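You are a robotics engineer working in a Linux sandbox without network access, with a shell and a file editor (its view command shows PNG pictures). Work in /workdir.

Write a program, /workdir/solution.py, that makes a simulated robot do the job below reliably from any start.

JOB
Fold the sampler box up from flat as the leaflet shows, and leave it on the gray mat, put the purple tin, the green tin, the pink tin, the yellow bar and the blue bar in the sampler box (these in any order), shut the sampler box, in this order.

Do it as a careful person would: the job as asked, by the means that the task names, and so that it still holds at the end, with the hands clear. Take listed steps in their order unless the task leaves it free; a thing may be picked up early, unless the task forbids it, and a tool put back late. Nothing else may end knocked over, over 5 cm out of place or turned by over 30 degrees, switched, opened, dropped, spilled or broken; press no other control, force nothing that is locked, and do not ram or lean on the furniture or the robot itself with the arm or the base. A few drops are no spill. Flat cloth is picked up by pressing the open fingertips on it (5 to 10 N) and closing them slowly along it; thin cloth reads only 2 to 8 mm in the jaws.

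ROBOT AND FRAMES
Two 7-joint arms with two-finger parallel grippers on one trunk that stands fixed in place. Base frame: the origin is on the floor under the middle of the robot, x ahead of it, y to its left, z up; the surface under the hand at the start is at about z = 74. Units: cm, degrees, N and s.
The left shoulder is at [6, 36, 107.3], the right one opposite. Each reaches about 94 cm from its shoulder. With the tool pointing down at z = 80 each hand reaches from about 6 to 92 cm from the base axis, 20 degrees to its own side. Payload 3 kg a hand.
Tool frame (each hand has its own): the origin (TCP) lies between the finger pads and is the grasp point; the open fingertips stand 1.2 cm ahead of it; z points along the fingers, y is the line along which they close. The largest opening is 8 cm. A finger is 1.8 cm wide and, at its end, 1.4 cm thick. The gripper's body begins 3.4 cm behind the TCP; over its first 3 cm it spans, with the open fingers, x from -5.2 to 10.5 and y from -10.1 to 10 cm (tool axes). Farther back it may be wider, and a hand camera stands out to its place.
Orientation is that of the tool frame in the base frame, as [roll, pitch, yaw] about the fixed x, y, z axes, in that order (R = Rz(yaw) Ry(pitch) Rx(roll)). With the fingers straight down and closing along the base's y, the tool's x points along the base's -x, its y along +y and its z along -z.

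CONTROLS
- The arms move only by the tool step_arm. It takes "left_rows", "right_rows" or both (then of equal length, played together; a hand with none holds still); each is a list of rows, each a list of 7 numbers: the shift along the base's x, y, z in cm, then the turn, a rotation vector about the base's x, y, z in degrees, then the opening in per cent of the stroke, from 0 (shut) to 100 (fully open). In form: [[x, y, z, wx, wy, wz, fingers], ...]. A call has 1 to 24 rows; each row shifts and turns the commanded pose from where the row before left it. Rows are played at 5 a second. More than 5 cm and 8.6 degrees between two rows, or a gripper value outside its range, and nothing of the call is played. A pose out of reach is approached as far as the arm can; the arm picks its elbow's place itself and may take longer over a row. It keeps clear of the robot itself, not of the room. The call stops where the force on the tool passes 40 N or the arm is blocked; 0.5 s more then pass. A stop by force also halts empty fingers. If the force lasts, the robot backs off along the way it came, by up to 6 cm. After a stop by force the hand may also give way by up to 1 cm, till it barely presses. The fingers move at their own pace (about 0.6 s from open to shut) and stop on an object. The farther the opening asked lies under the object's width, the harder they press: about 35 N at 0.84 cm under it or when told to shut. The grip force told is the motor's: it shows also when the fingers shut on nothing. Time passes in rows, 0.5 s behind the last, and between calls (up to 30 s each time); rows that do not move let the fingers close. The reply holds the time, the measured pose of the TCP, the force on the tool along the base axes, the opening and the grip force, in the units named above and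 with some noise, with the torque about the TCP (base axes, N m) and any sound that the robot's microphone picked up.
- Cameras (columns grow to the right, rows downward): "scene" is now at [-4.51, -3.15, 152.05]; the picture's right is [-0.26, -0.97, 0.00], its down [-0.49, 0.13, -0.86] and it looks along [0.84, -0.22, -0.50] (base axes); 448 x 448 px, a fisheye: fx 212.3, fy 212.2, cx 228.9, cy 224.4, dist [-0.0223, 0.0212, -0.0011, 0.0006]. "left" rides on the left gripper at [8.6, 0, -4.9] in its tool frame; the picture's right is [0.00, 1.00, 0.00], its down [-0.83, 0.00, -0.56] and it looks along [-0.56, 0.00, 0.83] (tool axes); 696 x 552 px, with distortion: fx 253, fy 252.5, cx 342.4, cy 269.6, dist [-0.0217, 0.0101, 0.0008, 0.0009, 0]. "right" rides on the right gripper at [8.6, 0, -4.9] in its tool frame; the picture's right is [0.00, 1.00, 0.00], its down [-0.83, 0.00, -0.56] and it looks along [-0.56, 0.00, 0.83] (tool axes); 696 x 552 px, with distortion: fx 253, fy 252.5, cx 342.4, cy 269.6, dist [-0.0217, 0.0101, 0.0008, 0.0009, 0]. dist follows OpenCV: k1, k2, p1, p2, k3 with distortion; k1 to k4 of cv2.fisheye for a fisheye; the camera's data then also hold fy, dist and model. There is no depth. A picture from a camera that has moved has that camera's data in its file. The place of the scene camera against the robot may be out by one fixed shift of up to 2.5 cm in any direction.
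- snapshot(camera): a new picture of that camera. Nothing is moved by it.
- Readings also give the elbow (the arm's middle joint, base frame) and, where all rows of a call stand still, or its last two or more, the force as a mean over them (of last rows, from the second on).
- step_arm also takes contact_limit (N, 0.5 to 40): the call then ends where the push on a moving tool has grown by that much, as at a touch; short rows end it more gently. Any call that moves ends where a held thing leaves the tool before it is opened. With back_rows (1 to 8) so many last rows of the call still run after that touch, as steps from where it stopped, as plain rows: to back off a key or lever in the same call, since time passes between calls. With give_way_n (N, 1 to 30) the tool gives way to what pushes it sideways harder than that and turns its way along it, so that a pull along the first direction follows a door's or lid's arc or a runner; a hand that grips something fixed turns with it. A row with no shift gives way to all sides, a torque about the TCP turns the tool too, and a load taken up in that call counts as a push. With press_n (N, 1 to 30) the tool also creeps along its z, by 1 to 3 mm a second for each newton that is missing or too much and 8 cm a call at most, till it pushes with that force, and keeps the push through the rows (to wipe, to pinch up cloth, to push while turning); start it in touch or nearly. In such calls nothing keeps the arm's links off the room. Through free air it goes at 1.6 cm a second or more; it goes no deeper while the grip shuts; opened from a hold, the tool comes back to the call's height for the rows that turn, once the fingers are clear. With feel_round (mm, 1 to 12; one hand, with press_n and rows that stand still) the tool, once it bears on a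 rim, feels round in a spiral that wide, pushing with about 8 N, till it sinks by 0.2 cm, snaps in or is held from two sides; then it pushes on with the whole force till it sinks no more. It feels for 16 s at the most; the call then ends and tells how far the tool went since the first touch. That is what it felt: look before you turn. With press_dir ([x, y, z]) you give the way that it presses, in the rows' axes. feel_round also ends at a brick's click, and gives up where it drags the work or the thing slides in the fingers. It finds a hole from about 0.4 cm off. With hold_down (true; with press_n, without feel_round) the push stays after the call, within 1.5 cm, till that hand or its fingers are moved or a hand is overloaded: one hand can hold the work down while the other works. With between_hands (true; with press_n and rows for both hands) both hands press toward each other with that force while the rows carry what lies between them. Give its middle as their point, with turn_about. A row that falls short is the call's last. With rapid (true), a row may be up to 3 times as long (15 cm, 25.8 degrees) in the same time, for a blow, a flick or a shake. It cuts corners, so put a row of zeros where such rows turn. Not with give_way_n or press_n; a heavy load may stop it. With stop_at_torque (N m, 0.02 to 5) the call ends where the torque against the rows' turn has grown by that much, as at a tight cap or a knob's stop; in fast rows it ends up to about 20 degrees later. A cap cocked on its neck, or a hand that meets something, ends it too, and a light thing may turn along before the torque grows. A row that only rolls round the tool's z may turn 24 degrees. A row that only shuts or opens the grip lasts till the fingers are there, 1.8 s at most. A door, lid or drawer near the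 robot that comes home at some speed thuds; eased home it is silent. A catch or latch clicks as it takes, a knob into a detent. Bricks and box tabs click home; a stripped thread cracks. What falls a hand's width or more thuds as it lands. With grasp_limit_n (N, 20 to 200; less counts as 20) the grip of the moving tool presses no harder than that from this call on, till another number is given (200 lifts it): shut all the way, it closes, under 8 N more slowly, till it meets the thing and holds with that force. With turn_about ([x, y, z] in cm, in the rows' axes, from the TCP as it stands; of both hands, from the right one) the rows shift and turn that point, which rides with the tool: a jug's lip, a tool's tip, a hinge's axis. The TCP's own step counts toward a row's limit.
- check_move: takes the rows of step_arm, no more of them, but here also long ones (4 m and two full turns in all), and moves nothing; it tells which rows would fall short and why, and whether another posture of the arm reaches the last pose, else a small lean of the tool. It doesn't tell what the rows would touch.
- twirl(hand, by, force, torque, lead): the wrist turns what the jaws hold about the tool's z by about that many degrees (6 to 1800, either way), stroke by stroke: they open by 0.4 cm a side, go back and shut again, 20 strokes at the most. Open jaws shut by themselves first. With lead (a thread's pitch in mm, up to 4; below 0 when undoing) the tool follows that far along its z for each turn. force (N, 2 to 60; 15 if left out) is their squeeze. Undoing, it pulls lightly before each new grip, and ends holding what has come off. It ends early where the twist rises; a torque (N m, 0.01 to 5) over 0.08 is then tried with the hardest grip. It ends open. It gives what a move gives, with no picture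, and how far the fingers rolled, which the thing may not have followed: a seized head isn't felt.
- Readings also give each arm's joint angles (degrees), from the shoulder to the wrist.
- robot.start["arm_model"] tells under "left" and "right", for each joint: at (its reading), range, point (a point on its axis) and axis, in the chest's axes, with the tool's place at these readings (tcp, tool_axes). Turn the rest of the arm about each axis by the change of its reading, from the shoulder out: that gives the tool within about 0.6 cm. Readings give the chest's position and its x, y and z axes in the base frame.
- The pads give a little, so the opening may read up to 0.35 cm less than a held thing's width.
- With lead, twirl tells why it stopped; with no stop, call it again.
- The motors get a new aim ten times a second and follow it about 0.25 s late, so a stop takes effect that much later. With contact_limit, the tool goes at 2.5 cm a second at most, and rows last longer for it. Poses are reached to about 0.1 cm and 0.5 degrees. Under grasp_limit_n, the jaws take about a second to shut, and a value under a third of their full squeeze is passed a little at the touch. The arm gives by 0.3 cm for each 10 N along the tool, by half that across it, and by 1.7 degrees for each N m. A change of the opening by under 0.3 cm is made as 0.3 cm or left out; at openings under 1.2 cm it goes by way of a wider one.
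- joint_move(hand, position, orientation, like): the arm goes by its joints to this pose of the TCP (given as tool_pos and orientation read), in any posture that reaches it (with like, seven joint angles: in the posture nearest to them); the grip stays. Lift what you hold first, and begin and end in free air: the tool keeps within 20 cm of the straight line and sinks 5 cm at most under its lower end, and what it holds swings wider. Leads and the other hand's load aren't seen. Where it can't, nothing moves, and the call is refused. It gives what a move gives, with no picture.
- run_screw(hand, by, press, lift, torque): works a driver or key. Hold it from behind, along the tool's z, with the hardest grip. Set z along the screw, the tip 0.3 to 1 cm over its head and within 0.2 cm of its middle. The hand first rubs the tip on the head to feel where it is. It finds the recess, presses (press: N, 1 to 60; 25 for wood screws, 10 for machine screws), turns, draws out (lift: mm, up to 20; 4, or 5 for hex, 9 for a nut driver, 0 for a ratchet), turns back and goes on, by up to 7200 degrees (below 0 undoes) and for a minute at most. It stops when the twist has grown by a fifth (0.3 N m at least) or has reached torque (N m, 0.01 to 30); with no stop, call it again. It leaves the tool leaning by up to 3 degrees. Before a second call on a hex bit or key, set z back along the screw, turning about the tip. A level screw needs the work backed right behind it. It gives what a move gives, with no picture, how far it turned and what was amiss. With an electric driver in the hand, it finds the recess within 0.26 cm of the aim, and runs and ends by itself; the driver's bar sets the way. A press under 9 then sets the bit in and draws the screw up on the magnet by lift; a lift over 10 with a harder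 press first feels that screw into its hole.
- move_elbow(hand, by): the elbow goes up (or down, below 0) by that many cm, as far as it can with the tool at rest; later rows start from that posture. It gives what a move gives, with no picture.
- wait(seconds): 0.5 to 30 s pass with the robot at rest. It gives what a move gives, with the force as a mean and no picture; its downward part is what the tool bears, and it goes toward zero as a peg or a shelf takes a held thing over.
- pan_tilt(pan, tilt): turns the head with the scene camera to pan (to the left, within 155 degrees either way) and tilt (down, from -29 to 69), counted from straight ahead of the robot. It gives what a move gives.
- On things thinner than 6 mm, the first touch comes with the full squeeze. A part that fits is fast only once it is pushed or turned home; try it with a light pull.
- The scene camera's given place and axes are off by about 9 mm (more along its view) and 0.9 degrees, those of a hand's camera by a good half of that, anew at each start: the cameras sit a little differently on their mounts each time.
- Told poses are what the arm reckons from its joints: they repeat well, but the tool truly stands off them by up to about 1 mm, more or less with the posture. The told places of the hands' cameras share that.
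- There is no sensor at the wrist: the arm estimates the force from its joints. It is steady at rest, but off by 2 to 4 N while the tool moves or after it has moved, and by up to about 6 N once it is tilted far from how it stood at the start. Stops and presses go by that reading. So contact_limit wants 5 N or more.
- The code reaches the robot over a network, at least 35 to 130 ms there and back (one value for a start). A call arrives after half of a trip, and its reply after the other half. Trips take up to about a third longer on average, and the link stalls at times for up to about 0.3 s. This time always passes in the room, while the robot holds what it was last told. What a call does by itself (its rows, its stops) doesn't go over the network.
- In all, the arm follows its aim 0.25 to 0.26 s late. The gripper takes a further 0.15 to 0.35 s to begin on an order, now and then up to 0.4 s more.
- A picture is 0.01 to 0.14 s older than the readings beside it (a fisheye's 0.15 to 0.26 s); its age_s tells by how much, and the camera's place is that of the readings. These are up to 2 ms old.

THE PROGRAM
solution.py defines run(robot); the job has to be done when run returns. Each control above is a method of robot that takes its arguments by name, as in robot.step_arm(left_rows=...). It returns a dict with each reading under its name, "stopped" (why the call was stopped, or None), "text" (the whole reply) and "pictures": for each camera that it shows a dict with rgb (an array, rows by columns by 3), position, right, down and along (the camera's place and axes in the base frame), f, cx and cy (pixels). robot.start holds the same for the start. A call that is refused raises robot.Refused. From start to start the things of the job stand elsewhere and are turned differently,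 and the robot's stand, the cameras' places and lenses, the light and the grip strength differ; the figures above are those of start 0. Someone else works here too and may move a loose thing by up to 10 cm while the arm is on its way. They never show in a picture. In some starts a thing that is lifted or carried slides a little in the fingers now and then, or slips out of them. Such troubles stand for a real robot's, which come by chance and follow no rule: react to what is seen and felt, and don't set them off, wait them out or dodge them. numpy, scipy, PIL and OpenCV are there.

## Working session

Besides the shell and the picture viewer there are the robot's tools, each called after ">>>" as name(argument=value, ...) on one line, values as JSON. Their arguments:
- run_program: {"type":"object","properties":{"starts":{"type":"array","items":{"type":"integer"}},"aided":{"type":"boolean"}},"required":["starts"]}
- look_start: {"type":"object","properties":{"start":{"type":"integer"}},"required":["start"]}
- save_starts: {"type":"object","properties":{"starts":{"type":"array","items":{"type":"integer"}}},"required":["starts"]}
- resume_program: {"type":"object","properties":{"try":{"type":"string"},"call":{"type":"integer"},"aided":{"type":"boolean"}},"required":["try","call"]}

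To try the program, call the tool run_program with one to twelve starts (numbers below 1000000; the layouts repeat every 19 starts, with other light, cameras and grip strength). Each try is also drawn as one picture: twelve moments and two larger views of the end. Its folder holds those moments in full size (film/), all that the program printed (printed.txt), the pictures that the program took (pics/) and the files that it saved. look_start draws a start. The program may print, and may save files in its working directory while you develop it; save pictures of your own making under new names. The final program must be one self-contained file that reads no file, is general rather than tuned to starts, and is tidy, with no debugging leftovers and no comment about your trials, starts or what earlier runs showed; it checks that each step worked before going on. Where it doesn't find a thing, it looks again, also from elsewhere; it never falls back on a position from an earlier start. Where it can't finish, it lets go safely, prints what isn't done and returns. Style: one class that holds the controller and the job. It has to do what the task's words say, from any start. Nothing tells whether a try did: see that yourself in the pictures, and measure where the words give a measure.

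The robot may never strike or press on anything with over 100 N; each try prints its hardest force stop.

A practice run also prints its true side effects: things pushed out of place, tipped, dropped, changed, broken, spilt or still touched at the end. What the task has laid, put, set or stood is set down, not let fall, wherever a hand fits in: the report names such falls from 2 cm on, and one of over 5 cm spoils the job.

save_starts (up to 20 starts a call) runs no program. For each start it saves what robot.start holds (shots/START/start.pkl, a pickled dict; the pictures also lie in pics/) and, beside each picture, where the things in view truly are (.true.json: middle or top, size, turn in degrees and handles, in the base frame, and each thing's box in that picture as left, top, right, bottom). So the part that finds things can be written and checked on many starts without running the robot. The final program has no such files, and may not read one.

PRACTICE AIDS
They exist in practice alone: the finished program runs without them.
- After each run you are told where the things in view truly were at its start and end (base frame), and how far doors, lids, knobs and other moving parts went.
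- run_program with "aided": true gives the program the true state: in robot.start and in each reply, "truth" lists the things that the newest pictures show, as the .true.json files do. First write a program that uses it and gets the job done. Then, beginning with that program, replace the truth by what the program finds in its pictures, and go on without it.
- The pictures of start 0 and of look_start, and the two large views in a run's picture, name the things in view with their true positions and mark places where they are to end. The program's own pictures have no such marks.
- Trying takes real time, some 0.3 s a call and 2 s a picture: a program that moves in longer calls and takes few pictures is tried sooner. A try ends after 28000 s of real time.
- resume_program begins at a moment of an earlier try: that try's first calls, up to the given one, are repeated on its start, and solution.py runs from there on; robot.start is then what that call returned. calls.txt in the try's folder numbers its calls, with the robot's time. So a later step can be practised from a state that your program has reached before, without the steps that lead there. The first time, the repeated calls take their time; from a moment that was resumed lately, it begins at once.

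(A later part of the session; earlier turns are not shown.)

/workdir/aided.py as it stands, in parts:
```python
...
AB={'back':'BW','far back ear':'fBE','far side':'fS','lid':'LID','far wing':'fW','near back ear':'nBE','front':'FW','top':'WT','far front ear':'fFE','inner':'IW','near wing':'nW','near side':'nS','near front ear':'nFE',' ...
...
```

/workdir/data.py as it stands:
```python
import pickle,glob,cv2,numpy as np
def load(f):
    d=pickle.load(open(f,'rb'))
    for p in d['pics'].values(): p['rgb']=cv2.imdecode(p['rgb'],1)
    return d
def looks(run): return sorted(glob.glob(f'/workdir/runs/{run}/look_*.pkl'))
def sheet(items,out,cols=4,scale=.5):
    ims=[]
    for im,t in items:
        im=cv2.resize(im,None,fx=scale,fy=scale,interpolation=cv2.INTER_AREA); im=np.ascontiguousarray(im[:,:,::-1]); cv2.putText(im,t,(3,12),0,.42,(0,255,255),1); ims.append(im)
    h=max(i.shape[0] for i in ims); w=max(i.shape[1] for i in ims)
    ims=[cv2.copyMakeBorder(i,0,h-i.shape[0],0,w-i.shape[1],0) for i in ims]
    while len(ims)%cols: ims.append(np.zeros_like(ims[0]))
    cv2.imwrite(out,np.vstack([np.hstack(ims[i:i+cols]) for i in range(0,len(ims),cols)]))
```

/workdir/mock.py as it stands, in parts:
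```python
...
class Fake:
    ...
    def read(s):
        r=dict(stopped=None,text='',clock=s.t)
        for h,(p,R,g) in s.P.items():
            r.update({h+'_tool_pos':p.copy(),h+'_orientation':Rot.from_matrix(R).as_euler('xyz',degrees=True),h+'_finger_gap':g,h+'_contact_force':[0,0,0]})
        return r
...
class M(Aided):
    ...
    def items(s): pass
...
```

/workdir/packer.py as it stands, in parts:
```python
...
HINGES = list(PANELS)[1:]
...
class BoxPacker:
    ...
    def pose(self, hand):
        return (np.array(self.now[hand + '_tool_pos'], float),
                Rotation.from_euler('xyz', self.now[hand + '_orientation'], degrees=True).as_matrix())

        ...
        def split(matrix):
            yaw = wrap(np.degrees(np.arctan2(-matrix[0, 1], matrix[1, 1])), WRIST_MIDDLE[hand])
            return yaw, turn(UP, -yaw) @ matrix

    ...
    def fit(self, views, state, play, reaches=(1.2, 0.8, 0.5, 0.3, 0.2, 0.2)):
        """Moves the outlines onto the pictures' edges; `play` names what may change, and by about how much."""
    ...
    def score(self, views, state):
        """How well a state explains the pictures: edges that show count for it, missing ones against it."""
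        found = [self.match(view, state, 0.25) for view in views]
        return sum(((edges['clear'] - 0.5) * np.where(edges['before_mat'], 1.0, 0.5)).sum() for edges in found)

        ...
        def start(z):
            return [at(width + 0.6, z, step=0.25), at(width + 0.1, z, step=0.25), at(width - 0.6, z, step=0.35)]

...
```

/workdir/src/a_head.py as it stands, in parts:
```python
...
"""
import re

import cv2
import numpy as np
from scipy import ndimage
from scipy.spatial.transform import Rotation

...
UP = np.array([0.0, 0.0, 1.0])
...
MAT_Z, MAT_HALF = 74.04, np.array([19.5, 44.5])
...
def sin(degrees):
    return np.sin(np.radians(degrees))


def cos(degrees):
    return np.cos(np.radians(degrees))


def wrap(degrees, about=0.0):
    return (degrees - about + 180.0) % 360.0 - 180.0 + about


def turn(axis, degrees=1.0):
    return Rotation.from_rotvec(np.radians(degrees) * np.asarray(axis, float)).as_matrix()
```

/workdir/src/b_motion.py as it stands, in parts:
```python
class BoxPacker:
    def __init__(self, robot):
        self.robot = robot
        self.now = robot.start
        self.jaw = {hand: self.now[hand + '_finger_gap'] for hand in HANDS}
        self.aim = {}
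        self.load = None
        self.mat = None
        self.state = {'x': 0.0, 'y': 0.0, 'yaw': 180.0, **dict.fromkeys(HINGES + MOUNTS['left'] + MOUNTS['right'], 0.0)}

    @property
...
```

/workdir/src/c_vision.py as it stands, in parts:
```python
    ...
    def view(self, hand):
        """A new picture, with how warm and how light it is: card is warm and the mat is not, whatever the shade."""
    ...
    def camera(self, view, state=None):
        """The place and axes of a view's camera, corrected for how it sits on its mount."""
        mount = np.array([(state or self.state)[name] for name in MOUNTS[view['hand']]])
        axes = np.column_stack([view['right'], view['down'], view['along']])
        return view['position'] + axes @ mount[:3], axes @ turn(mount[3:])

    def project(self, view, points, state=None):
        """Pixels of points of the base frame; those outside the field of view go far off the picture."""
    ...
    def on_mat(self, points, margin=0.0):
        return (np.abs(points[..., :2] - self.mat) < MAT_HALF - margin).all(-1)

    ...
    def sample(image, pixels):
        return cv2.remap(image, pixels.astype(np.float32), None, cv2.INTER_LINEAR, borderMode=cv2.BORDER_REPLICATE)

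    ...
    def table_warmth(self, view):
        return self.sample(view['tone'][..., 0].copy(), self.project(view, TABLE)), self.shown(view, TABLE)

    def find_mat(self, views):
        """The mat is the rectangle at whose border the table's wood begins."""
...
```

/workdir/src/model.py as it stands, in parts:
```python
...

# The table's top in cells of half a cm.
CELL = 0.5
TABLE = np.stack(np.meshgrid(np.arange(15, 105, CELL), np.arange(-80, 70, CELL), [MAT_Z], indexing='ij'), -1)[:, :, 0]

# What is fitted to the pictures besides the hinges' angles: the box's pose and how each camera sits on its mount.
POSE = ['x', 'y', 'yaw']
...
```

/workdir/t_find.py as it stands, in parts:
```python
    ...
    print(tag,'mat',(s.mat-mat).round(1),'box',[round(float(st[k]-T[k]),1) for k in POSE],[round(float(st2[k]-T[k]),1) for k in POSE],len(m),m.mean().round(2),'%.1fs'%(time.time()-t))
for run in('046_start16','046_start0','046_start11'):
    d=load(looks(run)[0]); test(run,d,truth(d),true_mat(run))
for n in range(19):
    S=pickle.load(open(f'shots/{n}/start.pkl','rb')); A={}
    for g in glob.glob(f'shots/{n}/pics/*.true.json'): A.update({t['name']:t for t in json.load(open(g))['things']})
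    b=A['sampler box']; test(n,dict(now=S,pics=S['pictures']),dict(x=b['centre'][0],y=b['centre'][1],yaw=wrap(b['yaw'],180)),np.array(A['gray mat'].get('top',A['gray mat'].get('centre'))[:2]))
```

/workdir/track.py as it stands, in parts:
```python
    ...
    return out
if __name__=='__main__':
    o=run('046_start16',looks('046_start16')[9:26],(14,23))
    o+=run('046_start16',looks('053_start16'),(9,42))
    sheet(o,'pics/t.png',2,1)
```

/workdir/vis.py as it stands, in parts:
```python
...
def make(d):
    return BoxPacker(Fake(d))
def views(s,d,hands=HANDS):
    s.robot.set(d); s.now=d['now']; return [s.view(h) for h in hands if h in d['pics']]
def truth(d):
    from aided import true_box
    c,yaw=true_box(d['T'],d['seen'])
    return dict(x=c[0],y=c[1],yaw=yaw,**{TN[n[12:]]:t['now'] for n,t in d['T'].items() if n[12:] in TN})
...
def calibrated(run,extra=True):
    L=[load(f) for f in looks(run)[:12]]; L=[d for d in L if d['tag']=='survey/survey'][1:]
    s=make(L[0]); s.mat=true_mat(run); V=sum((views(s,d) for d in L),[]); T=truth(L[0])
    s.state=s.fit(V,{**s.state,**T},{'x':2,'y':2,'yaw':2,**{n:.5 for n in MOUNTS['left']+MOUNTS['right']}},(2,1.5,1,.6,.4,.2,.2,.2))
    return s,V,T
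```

View /workdir/pics/t.png

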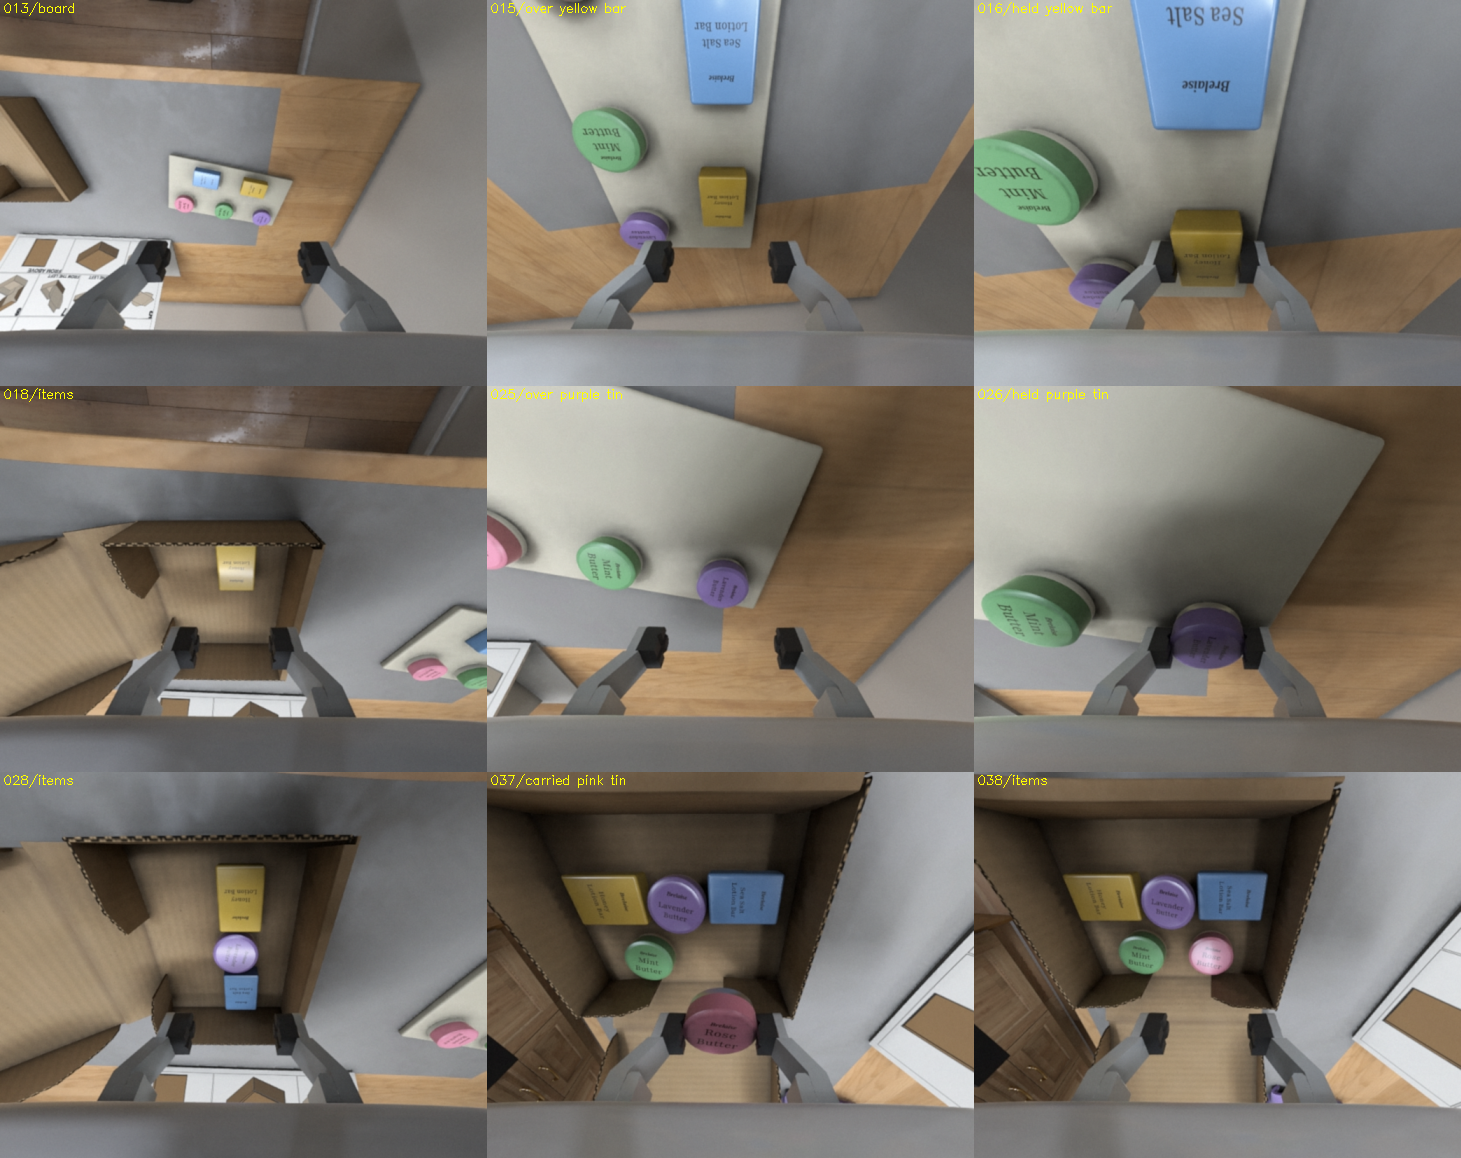

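```bash
cd /workdir && python3 - <<'E'
p='src/model.py'; t=open(p).read()
t=t.replace("""# The table's top in cells""","""# The tins and bars: the width in the jaws, and points round the coloured part, from the middle of the underside.
WIDTH = {'bar': 3.6, 'tin': 4.2}
SHAPE = {'bar': np.array([(x, y, z) for x in (-2.55, 2.55) for y in (-1.75, 1.75) for z in (0.05, 1.75)]),
         'tin': np.array([(r * cos(a), r * sin(a), z) for a in range(0, 360, 10) for r, z in ((2.1, 0.9), (2.1, 1.6), (1.9, 1.8))])}
WAYS = np.array([(cos(a), sin(a)) for a in range(0, 360, 12)]).T

# Their colours: the hue, how far it may be off, and the least saturation.
COLOUR = {'yellow bar': (53, 13, 0.3), 'blue bar': (206, 26, 0.2), 'purple tin': (268, 28, 0.15),
          'green tin': (125, 35, 0.15), 'pink tin': (335, 28, 0.15)}

# The table's top in cells""")
open(p,'w').write(t)
p='src/a_head.py'; t=open(p).read()
t=t.replace("from scipy.spatial","from scipy.optimize import least_squares\nfrom scipy.spatial")
open(p,'w').write(t)
p='src/b_motion.py'; t=open(p).read()
t=t.replace("        self.mat = None\n","        self.mat = None\n        self.white = {}\n")
open(p,'w').write(t)
p='src/c_vision.py'; t=open(p).read()
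t=t.rstrip('\n')+'''

    def balance(self, view):
        """Takes the gray of the mat as this camera's white."""
        warmth, shown = self.table_warmth(view)
        known = shown & self.on_mat(TABLE, 1.5)
        low, high = np.percentile(warmth[known], (10, 40))
        gray = np.median(self.sample(view['rgb'], self.project(view, TABLE))[known & (warmth >= low) & (warmth <= high)], 0)
        self.white[view['hand']] = np.float32(gray / gray.mean())

    def spot(self, view, name, height=MAT_Z + 0.5, play=0.7):
        """The patches of an item's colour that have its shape, best first: the misfit, the place and the turn of each."""
        hsv = cv2.cvtColor(cv2.GaussianBlur(view['rgb'] / self.white[view['hand']], (0, 0), 1.0), cv2.COLOR_RGB2HSV)
        hue, spread, least = COLOUR[name]
        mask = np.uint8((np.abs(wrap(hsv[..., 0] - hue)) < spread) & (hsv[..., 1] > least) & (hsv[..., 2] > 15))
        mask = cv2.morphologyEx(cv2.morphologyEx(mask, cv2.MORPH_OPEN, np.ones((3, 3))), cv2.MORPH_CLOSE, np.ones((5, 5)))
        eye, axes = self.camera(view)
        lens = np.array([[view['f'], 0, view['cx']], [0, view['fy'], view['cy']], [0, 0, 1]])
        found = []
        for patch in cv2.findContours(mask, cv2.RETR_EXTERNAL, cv2.CHAIN_APPROX_SIMPLE)[0]:
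            hull = np.float32(cv2.convexHull(patch))
            rays = np.insert(cv2.undistortPoints(hull, lens, np.array(view['dist']))[:, 0], 2, 1, axis=1) @ axes.T
            if cv2.contourArea(hull) < 40 or rays[:, 2].max() > -0.15:
                continue
            top = eye + rays * (height + 1.3 - eye[2]) / rays[:, 2:]
            middle, (length, width), yaw = cv2.minAreaRect(np.float32(top[:, :2]))
            if not 6 < length * width < 60:
                continue
            zoom = np.sqrt(cv2.contourArea(hull) / (length * width))

            def misfit(guess):
                outline = self.project(view, SHAPE[name[-3:]] @ turn(UP, guess[3]).T + guess[:3])
                return np.append(((outline @ WAYS).max(0) - (hull[:, 0] @ WAYS).max(0)) / zoom, 0.3 * (guess[2] - height) / play)

            fits = [least_squares(misfit, [*middle, height, yaw + more], loss='soft_l1', f_scale=0.1, diff_step=1e-4,
                                  x_scale=[1, 1, 1, 20], max_nfev=20) for more in (0, 90)]
            best = min(fits, key=lambda each: each.cost)
            found.append((np.abs(best.fun).mean(), best.x[:3], best.x[3]))
        return sorted(found, key=lambda each: each[0])

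'''
open(p,'w').write(t)
E
python3 build.py && cat > t_items.py <<'E'
from vis import *; import json
def rep(s,v,name,t,**k):
    F=s.spot(v,name,**k); c=np.array(t['centre'])-[0,0,.9]
    if not s.shown(v,SHAPE[name[-3:]]*1.1+c+[0,0,.3]).all(): return None,[f for f in F if np.linalg.norm(f[1][:2]-c[:2])>4]
    G=[f for f in F if np.linalg.norm(f[1][:2]-c[:2])<4]
    if not G: return 'miss',F
    m,p,y=G[0]; return (m,*(p-c),wrap(2*(y-t['yaw']-90))/2 if 'bar' in name else 0),[f for f in F if np.linalg.norm(f[1][:2]-c[:2])>4]
if __name__=='__main__':
  R={n:[] for n in COLOUR}
  for n in range(19):
    S=pickle.load(open(f'shots/{n}/start.pkl','rb')); A={}
    for g in glob.glob(f'shots/{n}/pics/*.true.json'): A.update({t['name']:t for t in json.load(open(g))['things']})
    d=dict(now=S,pics=S['pictures']); s=make(d); V=views(s,d); s.find_mat(V)
    for v in V:
        s.balance(v)
        for name in COLOUR:
            r,o=rep(s,v,name,A[name],height=75.0)
            if r=='miss': print(n,v['hand'],name,'miss')
            elif r and v['hand']=='left': R[name].append(r)
            for f in o:
                if f[0]<.3: print(n,v['hand'],name,'false %.2f'%f[0],(f[1]-[*s.mat,74]).round(0))
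  for name,r in R.items():
    r=np.array(r); print(name,len(r),'mean',r.mean(0).round(2),'sd',r.std(0).round(2),'max',abs(r).max(0).round(2))
  s,V,T=calibrated('046_start16'); [s.balance(v) for v in V[:2]]
  for f in looks('053_start16'):
    d=load(f)
    if not d['tag'].startswith('items'): continue
    v=views(s,d,['left'])[0]; o=''
    for name in COLOUR:
        if name in d['tag'] or d['tag'] in('items/items','items/board'):
            t=time.time(); r,_=rep(s,v,name,d['T'][name],height=d['T'][name]['centre'][2]-.9 if 'carried' in d['tag'] else 74.5); t=time.time()-t
            if r: o+=name[:2]+' '+(r if r=='miss' else ' '.join('%.2f'%x for x in r))+' | '
    print(f[-7:-4],d['tag'][6:13],o,'%.2fs'%t)
E
python3 t_items.py
```

```text
3 right yellow bar false 0.30 [17. 37. -3.]
4 right blue bar miss
4 right blue bar false 0.13 [19. 41. -3.]
5 left blue bar miss
5 left blue bar false 0.14 [18. 31. -4.]
5 right yellow bar false 0.29 [ 4. 38. -3.]
6 right blue bar miss
6 right blue bar false 0.12 [20. 47. -2.]
7 left yellow bar miss
7 left yellow bar false 0.29 [  9.  40. -11.]
10 left blue bar miss
10 left blue bar false 0.12 [21. 33. -3.]
10 left purple tin miss
10 right blue bar miss
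10 right blue bar false 0.10 [20. 37. -2.]
12 left blue bar miss
12 left blue bar false 0.10 [16. 39. -2.]
12 right blue bar miss
12 right blue bar false 0.14 [17. 44. -3.]
14 left blue bar miss
14 left blue bar false 0.12 [15. 30. -2.]
yellow bar 18 mean [ 0.12  0.92 -0.27 -1.48 -0.98] sd [0.1  0.81 0.6  0.74 1.53] max [0.45 2.21 1.85 2.68 5.7 ]
blue bar 15 mean [ 0.11  1.21 -0.52 -2.21 -0.19] sd [0.09 1.13 0.66 1.29 1.2 ] max [0.43 3.31 1.57 5.58 2.44]
purple tin 18 mean [ 0.05  0.23 -0.1  -0.32  0.  ] sd [0.02 0.57 0.51 0.58 0.  ] max [0.09 1.09 1.11 1.57 0.  ]
green tin 19 mean [ 0.06 -0.4   0.05  0.55  0.  ] sd [0.02 0.53 0.38 0.44 0.  ] max [0.1  1.3  0.71 1.61 0.  ]
pink tin 19 mean [ 0.06 -0.23 -0.02  0.36  0.  ] sd [0.02 0.57 0.34 0.45 0.  ] max [0.09 1.28 0.71 1.35 0.  ]
013 board ye 0.06 0.78 0.10 -1.10 -0.57 | bl 0.09 1.42 -0.56 -2.26 0.63 | pu 0.06 0.25 -0.06 -0.21 0.00 | gr 0.08 -0.30 0.00 0.29 0.00 | pi 0.08 -0.65 0.13 0.81 0.00 |  0.03s
014 over ye ye 0.04 -0.04 0.17 -0.18 -0.37 |  0.02s
015 over ye ye 0.04 -0.01 0.15 -0.11 -0.59 |  0.02s
016 held ye  0.02s
017 carried  0.02s
018 items ye 0.14 1.19 -0.03 -1.34 0.37 |  0.03s
019 over bl bl 0.03 0.08 0.24 -0.46 -0.63 |  0.02s
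020 over bl bl 0.03 0.05 0.26 -0.38 -0.43 |  0.02s
021 held bl  0.02s
022 carried  0.02s
023 items bl 0.05 0.31 0.07 -0.24 -0.31 |  0.03s
024 over pu pu 0.05 -0.18 0.01 0.24 0.00 |  0.03s
025 over pu pu 0.06 -0.23 -0.01 0.30 0.00 |  0.03s
026 held pu  0.03s
027 carried  0.03s
028 items ye 0.02 0.06 0.04 -0.07 -0.39 | bl 0.12 1.05 0.14 -0.69 -0.29 | pu 0.03 -0.03 -0.02 0.32 0.00 |  0.03s
029 over gr gr 0.04 -0.06 0.20 0.24 0.00 |  0.03s
030 over gr gr 0.05 -0.11 0.25 0.27 0.00 |  0.03s
031 held gr  0.03s
032 carried  0.03s
033 items ye 0.05 0.01 -0.01 -0.15 -1.94 | bl 0.05 0.42 -0.14 -0.48 0.70 | pu 0.06 -0.04 -0.01 0.38 0.00 | gr 0.04 -0.07 -0.17 0.00 0.00 |  0.01s
034 over pi pi 0.04 -0.05 0.17 0.38 0.00 |  0.03s
035 over pi pi 0.05 -0.07 0.22 0.39 0.00 |  0.03s
036 held pi  0.03s
037 carried  0.03s
038 items ye 0.05 -0.27 -0.03 -0.41 -1.80 | bl 0.03 0.02 0.02 -0.04 0.24 | pu 0.05 0.01 0.07 0.38 0.00 | gr 0.07 -0.08 -0.00 0.10 0.00 | pi 0.04 -0.02 0.14 0.37 0.00 |  0.03s
```

```bash
cd /workdir && cat > t_mask.py <<'E'
from vis import *; import json
def crop(s,v,name,t):
    hsv = cv2.cvtColor(cv2.GaussianBlur(v['rgb'] / s.white[v['hand']], (0, 0), 1.0), cv2.COLOR_RGB2HSV)
    hue, spread, least = COLOUR[name]
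    mask = np.uint8((np.abs(wrap(hsv[..., 0] - hue)) < spread) & (hsv[..., 1] > least) & (hsv[..., 2] > 15))
    P=s.project(v,SHAPE[name[-3:]]@turn(UP,t['yaw']+90).T+t['centre']-np.array([0,0,.9])); c=P.mean(0); r=np.abs(P-c).max()*1.5; z=100/r
    M=np.array([[z,0,100-z*c[0]],[0,z,100-z*c[1]]]); im=cv2.warpAffine(v['rgb'],M,(200,200),flags=cv2.INTER_CUBIC); m=cv2.warpAffine(mask,M,(200,200),flags=cv2.INTER_NEAREST)
    cv2.drawContours(im,cv2.findContours(m,cv2.RETR_LIST,1)[0],-1,(255,0,0),1)
    for p in (P-c)*z+100: cv2.circle(im,tuple(np.int32(p)),1,(0,255,0),-1)
    return im
if __name__=='__main__':
  ims=[]
  for n,name in((5,'blue bar'),(7,'yellow bar'),(10,'blue bar'),(10,'purple tin'),(12,'blue bar'),(14,'blue bar'),(3,'yellow bar'),(0,'yellow bar')):
    S=pickle.load(open(f'shots/{n}/start.pkl','rb')); A={}
    for g in glob.glob(f'shots/{n}/pics/*.true.json'): A.update({t['name']:t for t in json.load(open(g))['things']})
    d=dict(now=S,pics=S['pictures']); s=make(d); V=views(s,d); s.find_mat(V); s.balance(V[0]); ims.append((crop(s,V[0],name,A[name]),str(n)))
  s,V,T=calibrated('046_start16'); [s.balance(v) for v in V[:2]]
  L={f[-7:-4]:f for f in looks('053_start16')}
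  for k,name in(('015','yellow bar'),('016','yellow bar'),('017','yellow bar'),('020','blue bar'),('022','blue bar'),('025','purple tin'),('027','purple tin'),('030','green tin'),('032','green tin'),('038','yellow bar')):
    d=load(L[k]); v=views(s,d,['left'])[0]; ims.append((crop(s,v,name,d['T'][name]),k))
  sheet(ims,'pics/t.png',6,1)
E
python3 t_mask.py
```

```text
(no output)
```

View /workdir/pics/t.png

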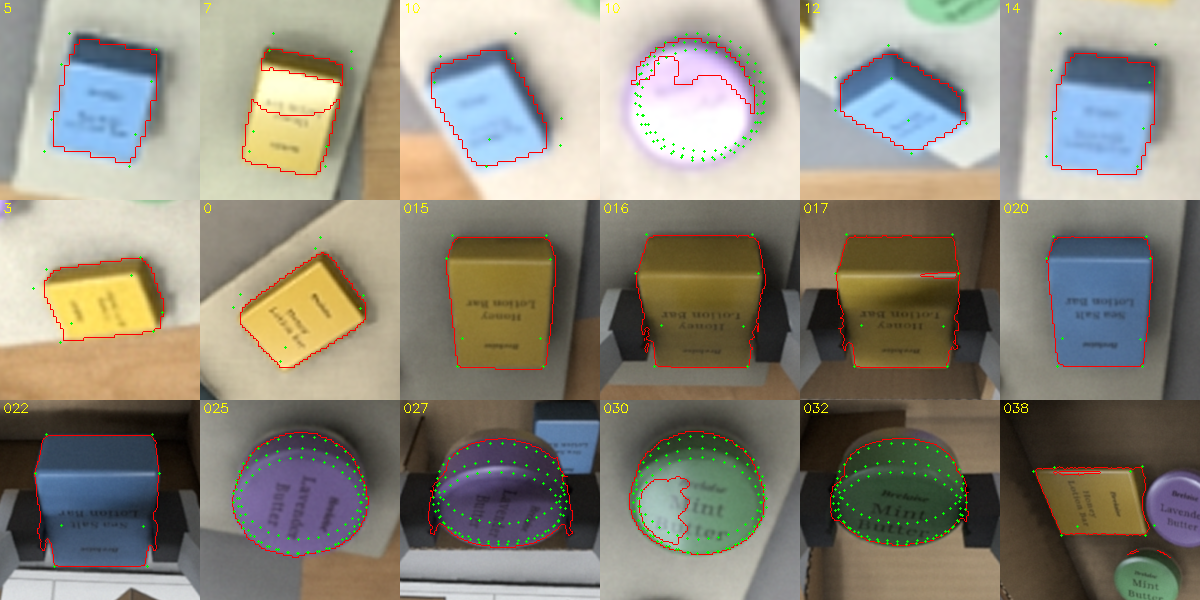

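```bash
cd /workdir && python3 - <<'E'
p='src/model.py'; t=open(p).read()
a=t.index("SHAPE = {"); b=t.index("WAYS =")
t=t[:a]+"""SHAPE = {'bar': np.array([(2.43 * x, 1.63 * y, 0.9 + 0.73 * z) + 0.17 * axis * (x, y, z)
                          for x, y, z in product((-1, 1), repeat=3) for axis in np.eye(3)]),
         'tin': np.array([(r * cos(a), r * sin(a), z) for a in range(0, 360, 10) for r, z in ((2.13, 0.9), (2.13, 1.65), (2, 1.8))])}
"""+t[b:]
open(p,'w').write(t)
p='src/a_head.py'; t=open(p).read()
t=t.replace("import re\n","import re\nfrom itertools import combinations_with_replacement, product\n")
open(p,'w').write(t)
p='src/c_vision.py'; t=open(p).read()
t=t[:t.index("    def spot(")]+'''    def patches(self, view, name, height):
        """The patches of an item's colour and about its size, each with a first guess of its pose. Glare may split one."""
        hsv = cv2.cvtColor(cv2.GaussianBlur(view['rgb'] / self.white[view['hand']], (0, 0), 1.0), cv2.COLOR_RGB2HSV)
        hue, spread, least = COLOUR[name]
        mask = np.uint8((np.abs(wrap(hsv[..., 0] - hue)) < spread) & (hsv[..., 1] > least + 2 / (hsv[..., 2] + 1)))
        mask = cv2.morphologyEx(cv2.morphologyEx(mask, cv2.MORPH_OPEN, np.ones((3, 3))), cv2.MORPH_CLOSE, np.ones((5, 5)))
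        pieces = [piece for piece in cv2.findContours(mask, cv2.RETR_EXTERNAL, cv2.CHAIN_APPROX_SIMPLE)[0] if cv2.contourArea(piece) > 30]
        eye, axes = self.camera(view)
        lens = np.array([[view['f'], 0, view['cx']], [0, view['fy'], view['cy']], [0, 0, 1]])
        for pair in combinations_with_replacement(pieces, 2):
            hull = np.float32(cv2.convexHull(np.vstack(pair)))
            rays = np.insert(cv2.undistortPoints(hull, lens, np.array(view['dist']))[:, 0], 2, 1, axis=1) @ axes.T
            top = eye + rays * (height + 1.3 - eye[2]) / np.minimum(rays[:, 2:], -0.01)
            middle, (length, width), yaw = cv2.minAreaRect(np.float32(top[:, :2]))
            if length * width > 4 and max(length, width) < 9:
                yield dict(view=view, reach=(hull[:, 0] @ WAYS).max(0), zoom=np.sqrt(cv2.contourArea(hull) / (length * width)),
                           guess=np.array([*middle, height, yaw]))

    def fit_item(self, name, patches, play):
        """The pose (underside and turn) at which an item's outline lies on the patches, and the mean misfit."""
        guess = patches[-1]['guess']

        def misfit(pose):
            outline = SHAPE[name[-3:]] @ turn(UP, pose[3]).T + pose[:3]
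            offs = [((self.project(patch['view'], outline) @ WAYS).max(0) + pose[4] - patch['reach']) / patch['zoom'] for patch in patches]
            return np.concatenate([*offs, [0.1 * (pose[2] - guess[2]) / play, 0.1 * pose[4]]])

        fits = [least_squares(misfit, [*guess[:3], guess[3] + more, 0], loss='soft_l1', f_scale=0.1, max_nfev=20) for more in (0, 90)]
        best = min(fits, key=lambda each: each.cost)
        return dict(place=best.x[:3], yaw=best.x[3], misfit=np.abs(best.fun).mean())

    def spot(self, views, name, height, play):
        """The best sighting of an item on the table that all the views agree on, or None. Its height is known within `play`."""
        found = [self.fit_item(name, patches, play) for patches in product(*(self.patches(view, name, height) for view in views))
                 if np.ptp([patch['guess'][:2] for patch in patches], axis=0).max() < 2.5 and self.in_field(patches[0]['guess'])]
        return min(found, key=lambda each: each['misfit'], default=None)

    def in_field(self, place):
        """Whether a place is on the table between the lid's end of the mat and the left arm's reach."""
        x, y = place[:2] - self.mat
        return -24 < y < 66 and -23 < x < (19 if y < 21 else 34)

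'''
open(p,'w').write(t)
E
python3 build.py && cat > t_items.py <<'E'
from vis import *; import json
def rep(s,V,name,t,height,play):
    f=s.spot(V,name,height,play); c=np.array(t['centre'])-[0,0,.9]
    if not f: return None
    return (f['misfit'],*(f['place']-c),wrap(2*(f['yaw']-t['yaw']-90))/2 if 'bar' in name else 0)
if __name__=='__main__':
  R={n:[] for n in COLOUR}
  for n in range(19):
    S=pickle.load(open(f'shots/{n}/start.pkl','rb')); A={}
    for g in glob.glob(f'shots/{n}/pics/*.true.json'): A.update({t['name']:t for t in json.load(open(g))['things']})
    d=dict(now=S,pics=S['pictures']); s=make(d); V=views(s,d); s.find_mat(V)
    for v in V:
        s.balance(v)
        for name in COLOUR:
            r=rep(s,[v],name,A[name],75.0,.1); vis=s.shown(v,SHAPE[name[-3:]]+A[name]['centre']).mean()
            if (not r and vis>.9) or (r and np.hypot(*r[1:3])>2.5): print(n,v['hand'],name,r and np.round(r,2),vis)
            elif r and v['hand']=='left': R[name].append(r)
  for name,r in R.items():
    r=np.array(r); print(name,len(r),'mean',r.mean(0).round(2),'sd',r.std(0).round(2),'max',abs(r).max(0).round(2))
  s,V,T=calibrated('046_start16'); [s.balance(v) for v in V[:2]]; last=None
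  for f in looks('053_start16'):
    d=load(f)
    if not d['tag'].startswith('items'): continue
    v=views(s,d,['left'])[0]; o=''
    for name in COLOUR:
        if name in d['tag'] or d['tag'] in('items/items',):
            z=d['T'][name]['centre'][2]-.9
            if 'over' in d['tag']:
                if last and last[0]==d['tag']: r=rep(s,[last[1],v],name,d['T'][name],74.5,1)
                else: r=None
            else: r=rep(s,[v],name,d['T'][name],z,.1)
            if r and (name in d['tag'] or z<74.6): o+=name[:2]+' '+' '.join('%.2f'%x for x in r)+' | '
    last=d['tag'],v
    if o: print(f[-7:-4],d['tag'][6:13],o)
E
python3 t_items.py
```

```text
9 right yellow bar [  0.56   0.65  -2.59  -0.05 -16.47] 0.125
10 left purple tin None 1.0
17 right purple tin [ 0.81  0.8  -2.44 -0.15  0.  ] 0.0
17 right green tin [ 0.82  0.51 -2.52 -0.16  0.  ] 0.0
17 right pink tin [ 0.91  0.4  -2.53 -0.23  0.  ] 0.0
yellow bar 19 mean [ 0.06 -0.06 -0.04 -0.01 -0.79] sd [0.05 0.54 0.42 0.   1.5 ] max [0.27 1.18 0.99 0.02 5.45]
blue bar 19 mean [ 0.07 -0.02 -0.09 -0.01 -0.18] sd [0.06 0.57 0.38 0.   1.23] max [0.33 1.2  0.82 0.02 2.47]
purple tin 18 mean [ 0.04 -0.08 -0.04 -0.    0.  ] sd [0.02 0.59 0.47 0.   0.  ] max [0.08 1.23 1.29 0.01 0.  ]
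green tin 19 mean [ 0.04 -0.12 -0.03 -0.    0.  ] sd [0.02 0.54 0.42 0.   0.  ] max [0.08 1.11 1.03 0.01 0.  ]
pink tin 19 mean [ 0.05 -0.12 -0.05 -0.    0.  ] sd [0.04 0.55 0.37 0.01 0.  ] max [0.19 0.94 0.81 0.01 0.  ]
015 over ye ye 0.02 -0.05 0.06 0.05 -0.49 | 
016 held ye ye 0.02 -0.05 0.02 0.01 -0.83 | 
017 carried ye 0.03 0.07 0.00 -0.01 0.17 | 
018 items ye 0.12 0.43 -0.02 -0.05 0.16 | 
020 over bl bl 0.02 0.02 0.04 -0.06 -0.60 | 
021 held bl bl 0.04 0.03 0.07 -0.03 -1.44 | 
022 carried bl 0.04 -0.01 -0.06 -0.02 -0.80 | 
023 items ye 0.06 0.16 0.11 -0.08 -0.28 | bl 0.03 0.20 0.07 -0.01 -0.57 | 
025 over pu pu 0.04 -0.01 -0.00 -0.01 0.00 | 
026 held pu pu 0.06 -0.09 0.01 0.01 0.00 | 
027 carried pu 0.11 -0.24 0.04 0.20 0.00 | 
028 items ye 0.02 0.06 0.04 0.01 -0.40 | bl 0.10 0.43 0.09 -0.03 -0.04 | pu 0.03 0.15 -0.03 0.00 0.00 | 
030 over gr gr 0.04 -0.08 -0.00 -0.13 0.00 | 
031 held gr gr 0.04 -0.09 0.14 0.04 0.00 | 
032 carried gr 0.04 -0.04 0.13 0.01 0.00 | 
033 items ye 0.03 0.02 0.01 0.01 -1.94 | bl 0.03 0.19 -0.06 -0.03 0.37 | pu 0.06 0.04 -0.10 0.01 0.00 | gr 0.05 -0.06 -0.16 -0.01 0.00 | 
035 over pi pi 0.03 -0.06 -0.07 -0.03 0.00 | 
036 held pi pi 0.12 -0.08 0.20 0.23 0.00 | 
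037 carried pi 0.08 -0.04 0.29 0.09 0.00 | 
038 items ye 0.04 -0.07 0.06 -0.03 -1.34 | bl 0.03 0.02 0.02 0.02 0.15 | pu 0.04 -0.08 -0.04 0.00 0.00 | gr 0.07 -0.12 -0.06 -0.02 0.00 | pi 0.04 -0.01 -0.07 0.00 0.00 | 
```

```bash
cd /workdir && python3 - <<'E'
from vis import *
from aided import AB
last={}
for f in looks('046_start16')[8:]+looks('053_start16'):
    d=load(f); T=truth(d)
    if 'items/' in d['tag'] and d['tag']!='items/items': continue
    print(f[-13:-4],d['tag'][:30],''.join(h[0] for h in d['pics']),'%.1f %.1f %.1f'%(T['x'],T['y'],T['yaw']),' '.join(f'{AB[n]}={T[n]:.0f}' for n in HINGES if n in T and abs(T[n]-last.get(n,0))>2.5)); last.update({n:v for n,v in T.items() if abs(v-last.get(n,0))>2.5})
E
```

```text
025.9_009 survey/survey lr 59.0 -8.9 184.2 
029.0_010 near side/pin lr 59.0 -8.9 184.0 
033.8_011 near side/lift_edge l 59.0 -8.8 184.4 
061.4_012 far side/pin lr 59.4 -8.9 183.9 nS=80
066.2_013 far side/lift_edge r 59.4 -8.9 183.5 
093.7_014 far side/overview lr 59.3 -9.0 183.0 fS=80
096.2_015 far front ear/fold_ear lr 59.3 -9.0 183.0 
099.7_016 far front ear/fold_ear l 59.4 -9.0 183.3 fS=90
114.5_017 far back ear/fold_ear lr 59.4 -9.0 183.3 fS=81 fFE=94
119.6_018 far back ear/fold_ear r 59.6 -9.0 183.4 fS=90 fFE=90
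135.7_019 near front ear/fold_ear lr 59.6 -9.0 183.4 fS=81 fBE=96
141.0_020 near front ear/fold_ear l 59.4 -9.0 183.4 nS=90
155.9_021 near back ear/fold_ear lr 59.4 -9.0 183.1 nS=80 nFE=95
161.0_022 near back ear/fold_ear r 59.2 -9.1 182.9 nS=90 nFE=89
176.4_023 near back ear/overview lr 59.3 -9.1 183.0 nS=81 nBE=95
179.6_024 roll/roll_front lr 59.3 -9.1 183.0 
183.8_025 roll/lift_edge l 59.5 -9.2 183.1 nS=87 nBE=99 fS=87 fBE=99
201.5_026 roll/roll_front l 59.6 -9.3 183.0 FW=42 WT=17 IW=19
245.8_027 roll/overview lr 59.9 -8.9 183.4 FW=52 WT=55 IW=50 nBE=95
251.3_028 near wing/fold_lid_part r 59.9 -8.9 183.4 nS=81 fS=81 fBE=95
255.5_029 near wing/lift_edge r 60.1 -9.1 183.3 
280.6_030 far wing/fold_lid_part r 60.1 -9.0 183.9 nW=93
284.9_031 far wing/lift_edge r 60.2 -9.1 183.8 
310.7_032 flap/fold_lid_part r 60.2 -9.0 183.6 fW=94
315.0_033 flap/lift_edge r 60.4 -9.1 183.4 
339.2_034 flap/overview lr 60.5 -9.0 183.2 FL=62
342.5_035 back/raise_back lr 60.5 -9.0 183.2 
349.0_036 back/raise_back r 60.8 -14.0 182.7 FW=7 WT=46 IW=42 fFE=80
362.2_037 back/<lambda> lr 61.2 -19.6 182.8 FW=14 WT=51 IW=48
383.2_043 items/items l 61.2 -19.6 182.8 FW=5
400.2_048 items/items l 61.2 -19.6 182.9 FW=13
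418.5_053 items/items l 61.2 -19.6 182.8 
435.7_058 items/items l 61.2 -19.6 182.9 
451.0_063 items/items l 61.2 -19.6 182.9 
454.8_064 shut/shut_lid lr 61.2 -19.6 182.8 
456.2_065 shut/failed lr 61.2 -19.5 182.7 FL=42
219.2_001 roll/run lr 59.6 -9.3 183.4 FW=80 WT=76 IW=17 nS=86
246.4_002 roll/overview lr 59.6 -9.4 183.4 FW=90 WT=89 IW=90 FL=0 nS=89 nW=0 fW=0 fFE=90
251.9_003 near wing/fold_lid_part r 59.6 -9.4 183.4 fS=89
258.0_004 near wing/lift_edge r 59.7 -9.4 183.3 
281.5_005 far wing/fold_lid_part r 59.7 -9.4 183.9 nW=94
287.5_006 far wing/lift_edge r 59.8 -9.5 183.9 
313.2_007 flap/fold_lid_part r 59.7 -9.5 183.8 fW=94
319.1_008 flap/lift_edge r 59.8 -9.6 183.9 
343.1_009 flap/overview lr 59.9 -9.4 183.4 FL=62
346.2_010 back/raise_back lr 59.9 -9.4 183.4 
352.5_011 back/raise_back r 59.9 -9.0 183.1 
365.9_012 back/<lambda> lr 60.1 -9.2 183.0 
386.5_018 items/items l 60.1 -9.2 183.0 BW=31
403.4_023 items/items l 60.1 -9.2 183.0 
420.2_028 items/items l 60.1 -9.2 183.0 
436.5_033 items/items l 60.1 -9.2 183.0 
451.5_038 items/items l 60.1 -9.2 183.0 
455.3_039 shut/shut_lid lr 60.1 -9.2 183.0 
468.5_040 shut/shut_lid l 60.1 -9.1 183.0 BW=91 LID=54
475.5_041 shut/shut_lid l 60.1 -9.1 183.0 LID=66 FL=105
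492.9_042 shut/overview lr 60.1 -8.9 183.0 LID=91 FL=88
```

```bash
cd /workdir && cat > t_scan.py <<'E'
from vis import *
from aided import AB
s,V,T=calibrated('046_start16')
ROLL=[dict(front=a,top=b,inner=c) for a,b,c in((0,0,0),(15,0,15),(35,15,20),(50,55,50),(90,90,90))]
SHUT=[dict(back=a,lid=b,flap=c) for a,b,c in((0,0,62),(30,0,62),(35,20,62),(40,45,62),(85,70,62),(88,91,89))]
for f in looks('046_start16')[8:35]+looks('053_start16'):
    d=load(f); T=truth(d)
    if not any(k in d['tag'] for k in('overview','lambda','survey')): continue
    V=views(s,d); st={**s.state,**T}
    if 'lambda' in d['tag']: st['back']=T['back']=31
    st=s.fit(V,st,{'x':1,'y':1,'yaw':2}); t=time.time(); o=''
    for n in ['near side','far side','near front ear','far front ear','near back ear','far back ear','near wing','far wing','flap']:
        if ('front ear' in n and T['front']>20) or ('shut' in d['tag']): continue
        if 'ear' in n[5:] and T[n.split()[0]+' side']<50: continue
        R=[s.fit(V,{**st,n:a},{n:8},(.8,.5,.3,.2)) for a in range(0,121,15)]; S=[s.score(V,r) for r in R]; k=np.argmax(S)
        other=max([S[i] for i in range(len(R)) if abs(R[i][n]-R[k][n])>15]+[-99])
        o+=f' {AB[n]} {T.get(n,0):.0f}:{R[k][n]:.0f}({S[k]-other:.0f})'
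    print(f[-7:-4],d['tag'][:14],o,'%.1fs'%(time.time()-t))
    for O in(ROLL,SHUT):
        R=[s.fit(V,{**st,**a},{**dict.fromkeys(a,8),'x':.5,'y':.5,'yaw':1}) for a in O]; print('     ',' | '.join(' '.join('%.0f'%r[n] for n in a)+': %.0f'%s.score(V,r) for r,a in zip(R,O)))
E
python3 t_scan.py
```

```text
009 survey/survey  nS 0:-3(3) fS 0:-0(52) nW 0:-1(2) fW 0:0(40) FL 0:0(33) 2.1s
      1 -1 -1: 125 | 1 -9 7: 126 | 28 9 15: 77 | 41 60 53: 53 | 88 90 90: 46
      -0 0 75: 92 | 27 -2 61: 50 | 34 20 65: 21 | 37 45 62: -5 | 86 66 61: -35 | 94 91 90: -24
014 far side/overv  nS 80:80(22) fS 80:81(55) nFE -1:-0(30) fFE -1:-1(39) nBE -1:1(19) fBE -1:-0(20) nW 0:-1(9) fW 0:-1(22) FL 0:-0(37) 3.9s
      0 -1 -0: 177 | 13 1 16: 96 | 32 15 20: 82 | 57 55 49: 60 | 99 91 90: 73
      -0 -0 57: 125 | 28 -0 63: 81 | 33 22 62: 14 | 39 45 62: 6 | 85 70 62: -27 | 91 91 87: -32
023 near back ear/  nS 81:82(54) fS 81:83(79) nFE 89:86(14) fFE 90:89(18) nBE 95:93(16) fBE 95:90(19) nW 0:-1(9) fW 0:-0(41) FL 0:2(40) 4.0s
      1 -1 -0: 201 | 1 -7 6: 201 | 39 17 22: 125 | 62 54 49: 81 | 88 88 94: 127
      -1 1 58: 148 | 31 1 63: 99 | 35 19 62: 45 | 48 45 62: 38 | 88 64 62: 28 | 95 88 89: 13
027 roll/overview  nS 85:80(47) fS 87:82(61) nBE 95:95(17) fBE 99:91(7) nW 0:-1(12) fW 0:-2(25) FL 0:1(27) 3.1s
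      8 3 2: 71 | 20 2 16: 60 | 49 17 21: 118 | 50 54 47: 152 | 72 70 91: 65
      -2 2 58: 117 | 32 -0 59: 46 | 34 19 61: 22 | 46 45 62: 14 | 86 66 62: 1 | 94 86 89: 11
034 flap/overview  nS 80:81(42) fS 81:82(64) nBE 94:93(21) fBE 95:91(20) nW 93:95(22) fW 94:96(27) FL 62:61(36) 3.1s
      7 3 3: 103 | 13 -1 14: 74 | 36 15 20: 116 | 50 57 48: 215 | 72 70 89: 94
      -4 5 59: 194 | 26 6 65: 100 | 35 20 61: 45 | 47 45 62: 28 | 87 65 62: 25 | 94 86 89: 45Traceback (most recent call last):
  File "/workdir/t_scan.py", line 14, in <module>
    if 'ear' in n[5:] and T[n.split()[0]+' side']<50: continue
                          ~^^^^^^^^^^^^^^^^^^^^^^
KeyError: 'far side'
```

```bash
cd /workdir && sed -i "s/d=load(f); T=truth(d)/d=load(f); T={**({n:90 for n in HINGES if 'ear' in n} if '053' in f else {}),**truth(d)}/; s/looks('046_start16')\[8:35\]+//" t_scan.py && python3 t_scan.py
```

```text
Traceback (most recent call last):
  File "/workdir/t_scan.py", line 14, in <module>
    if 'ear' in n[5:] and T[n.split()[0]+' side']<50: continue
                          ~^^^^^^^^^^^^^^^^^^^^^^
KeyError: 'far side'
```

```bash
cd /workdir && sed -i "s/for n in HINGES if 'ear' in n}/for n in HINGES if ' ear' in n or 'side' in n}/" t_scan.py && python3 t_scan.py
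```

```text
002 roll/overview  nS 89:91(38) fS 90:90(73) nBE 95:92(21) fBE 95:91(12) nW 0:7(8) fW 0:-1(22) FL 0:-1(40) 3.0s
      4 1 1: 130 | 16 0 15: 105 | 37 16 21: 134 | 57 57 52: 143 | 88 82 93: 196
      -1 1 58: 145 | 29 1 64: 105 | 35 19 62: 41 | 46 45 62: 30 | 91 61 62: 16 | 101 79 86: 25
009 flap/overview  nS 89:91(59) fS 89:90(71) nBE 95:93(19) fBE 96:91(19) nW 94:96(19) fW 94:96(28) FL 62:61(36) 3.1s
      4 1 1: 140 | 17 1 16: 114 | 38 16 21: 143 | 57 56 52: 151 | 88 80 94: 205
      -4 5 60: 207 | 26 7 63: 114 | 34 20 62: 46 | 46 45 62: 26 | 95 57 62: 18 | 100 81 89: 72
012 back/<lambda>  nS 89:89(12) fS 89:88(29) nBE 95:94(7) fBE 96:95(12) nW 94:45(0) fW 94:94(3) FL 62:45(1) 2.9s
      0 0 0: 73 | 15 0 15: 74 | 36 15 20: 89 | 55 60 54: 75 | 90 91 90: 120
      1 -1 62: 25 | 32 -2 62: 118 | 33 19 62: 83 | 34 42 62: 85 | 81 72 68: 10 | 97 82 90: 43
042 shut/overview  0.0s
      0 0 0: 97 | 17 1 16: 82 | 38 16 21: 101 | 57 55 51: 112 | 89 88 90: 171
      -0 -0 62: -35 | 31 0 60: 32 | 41 15 61: 35 | 41 48 62: 47 | 87 65 62: 92 | 89 90 88: 173
```

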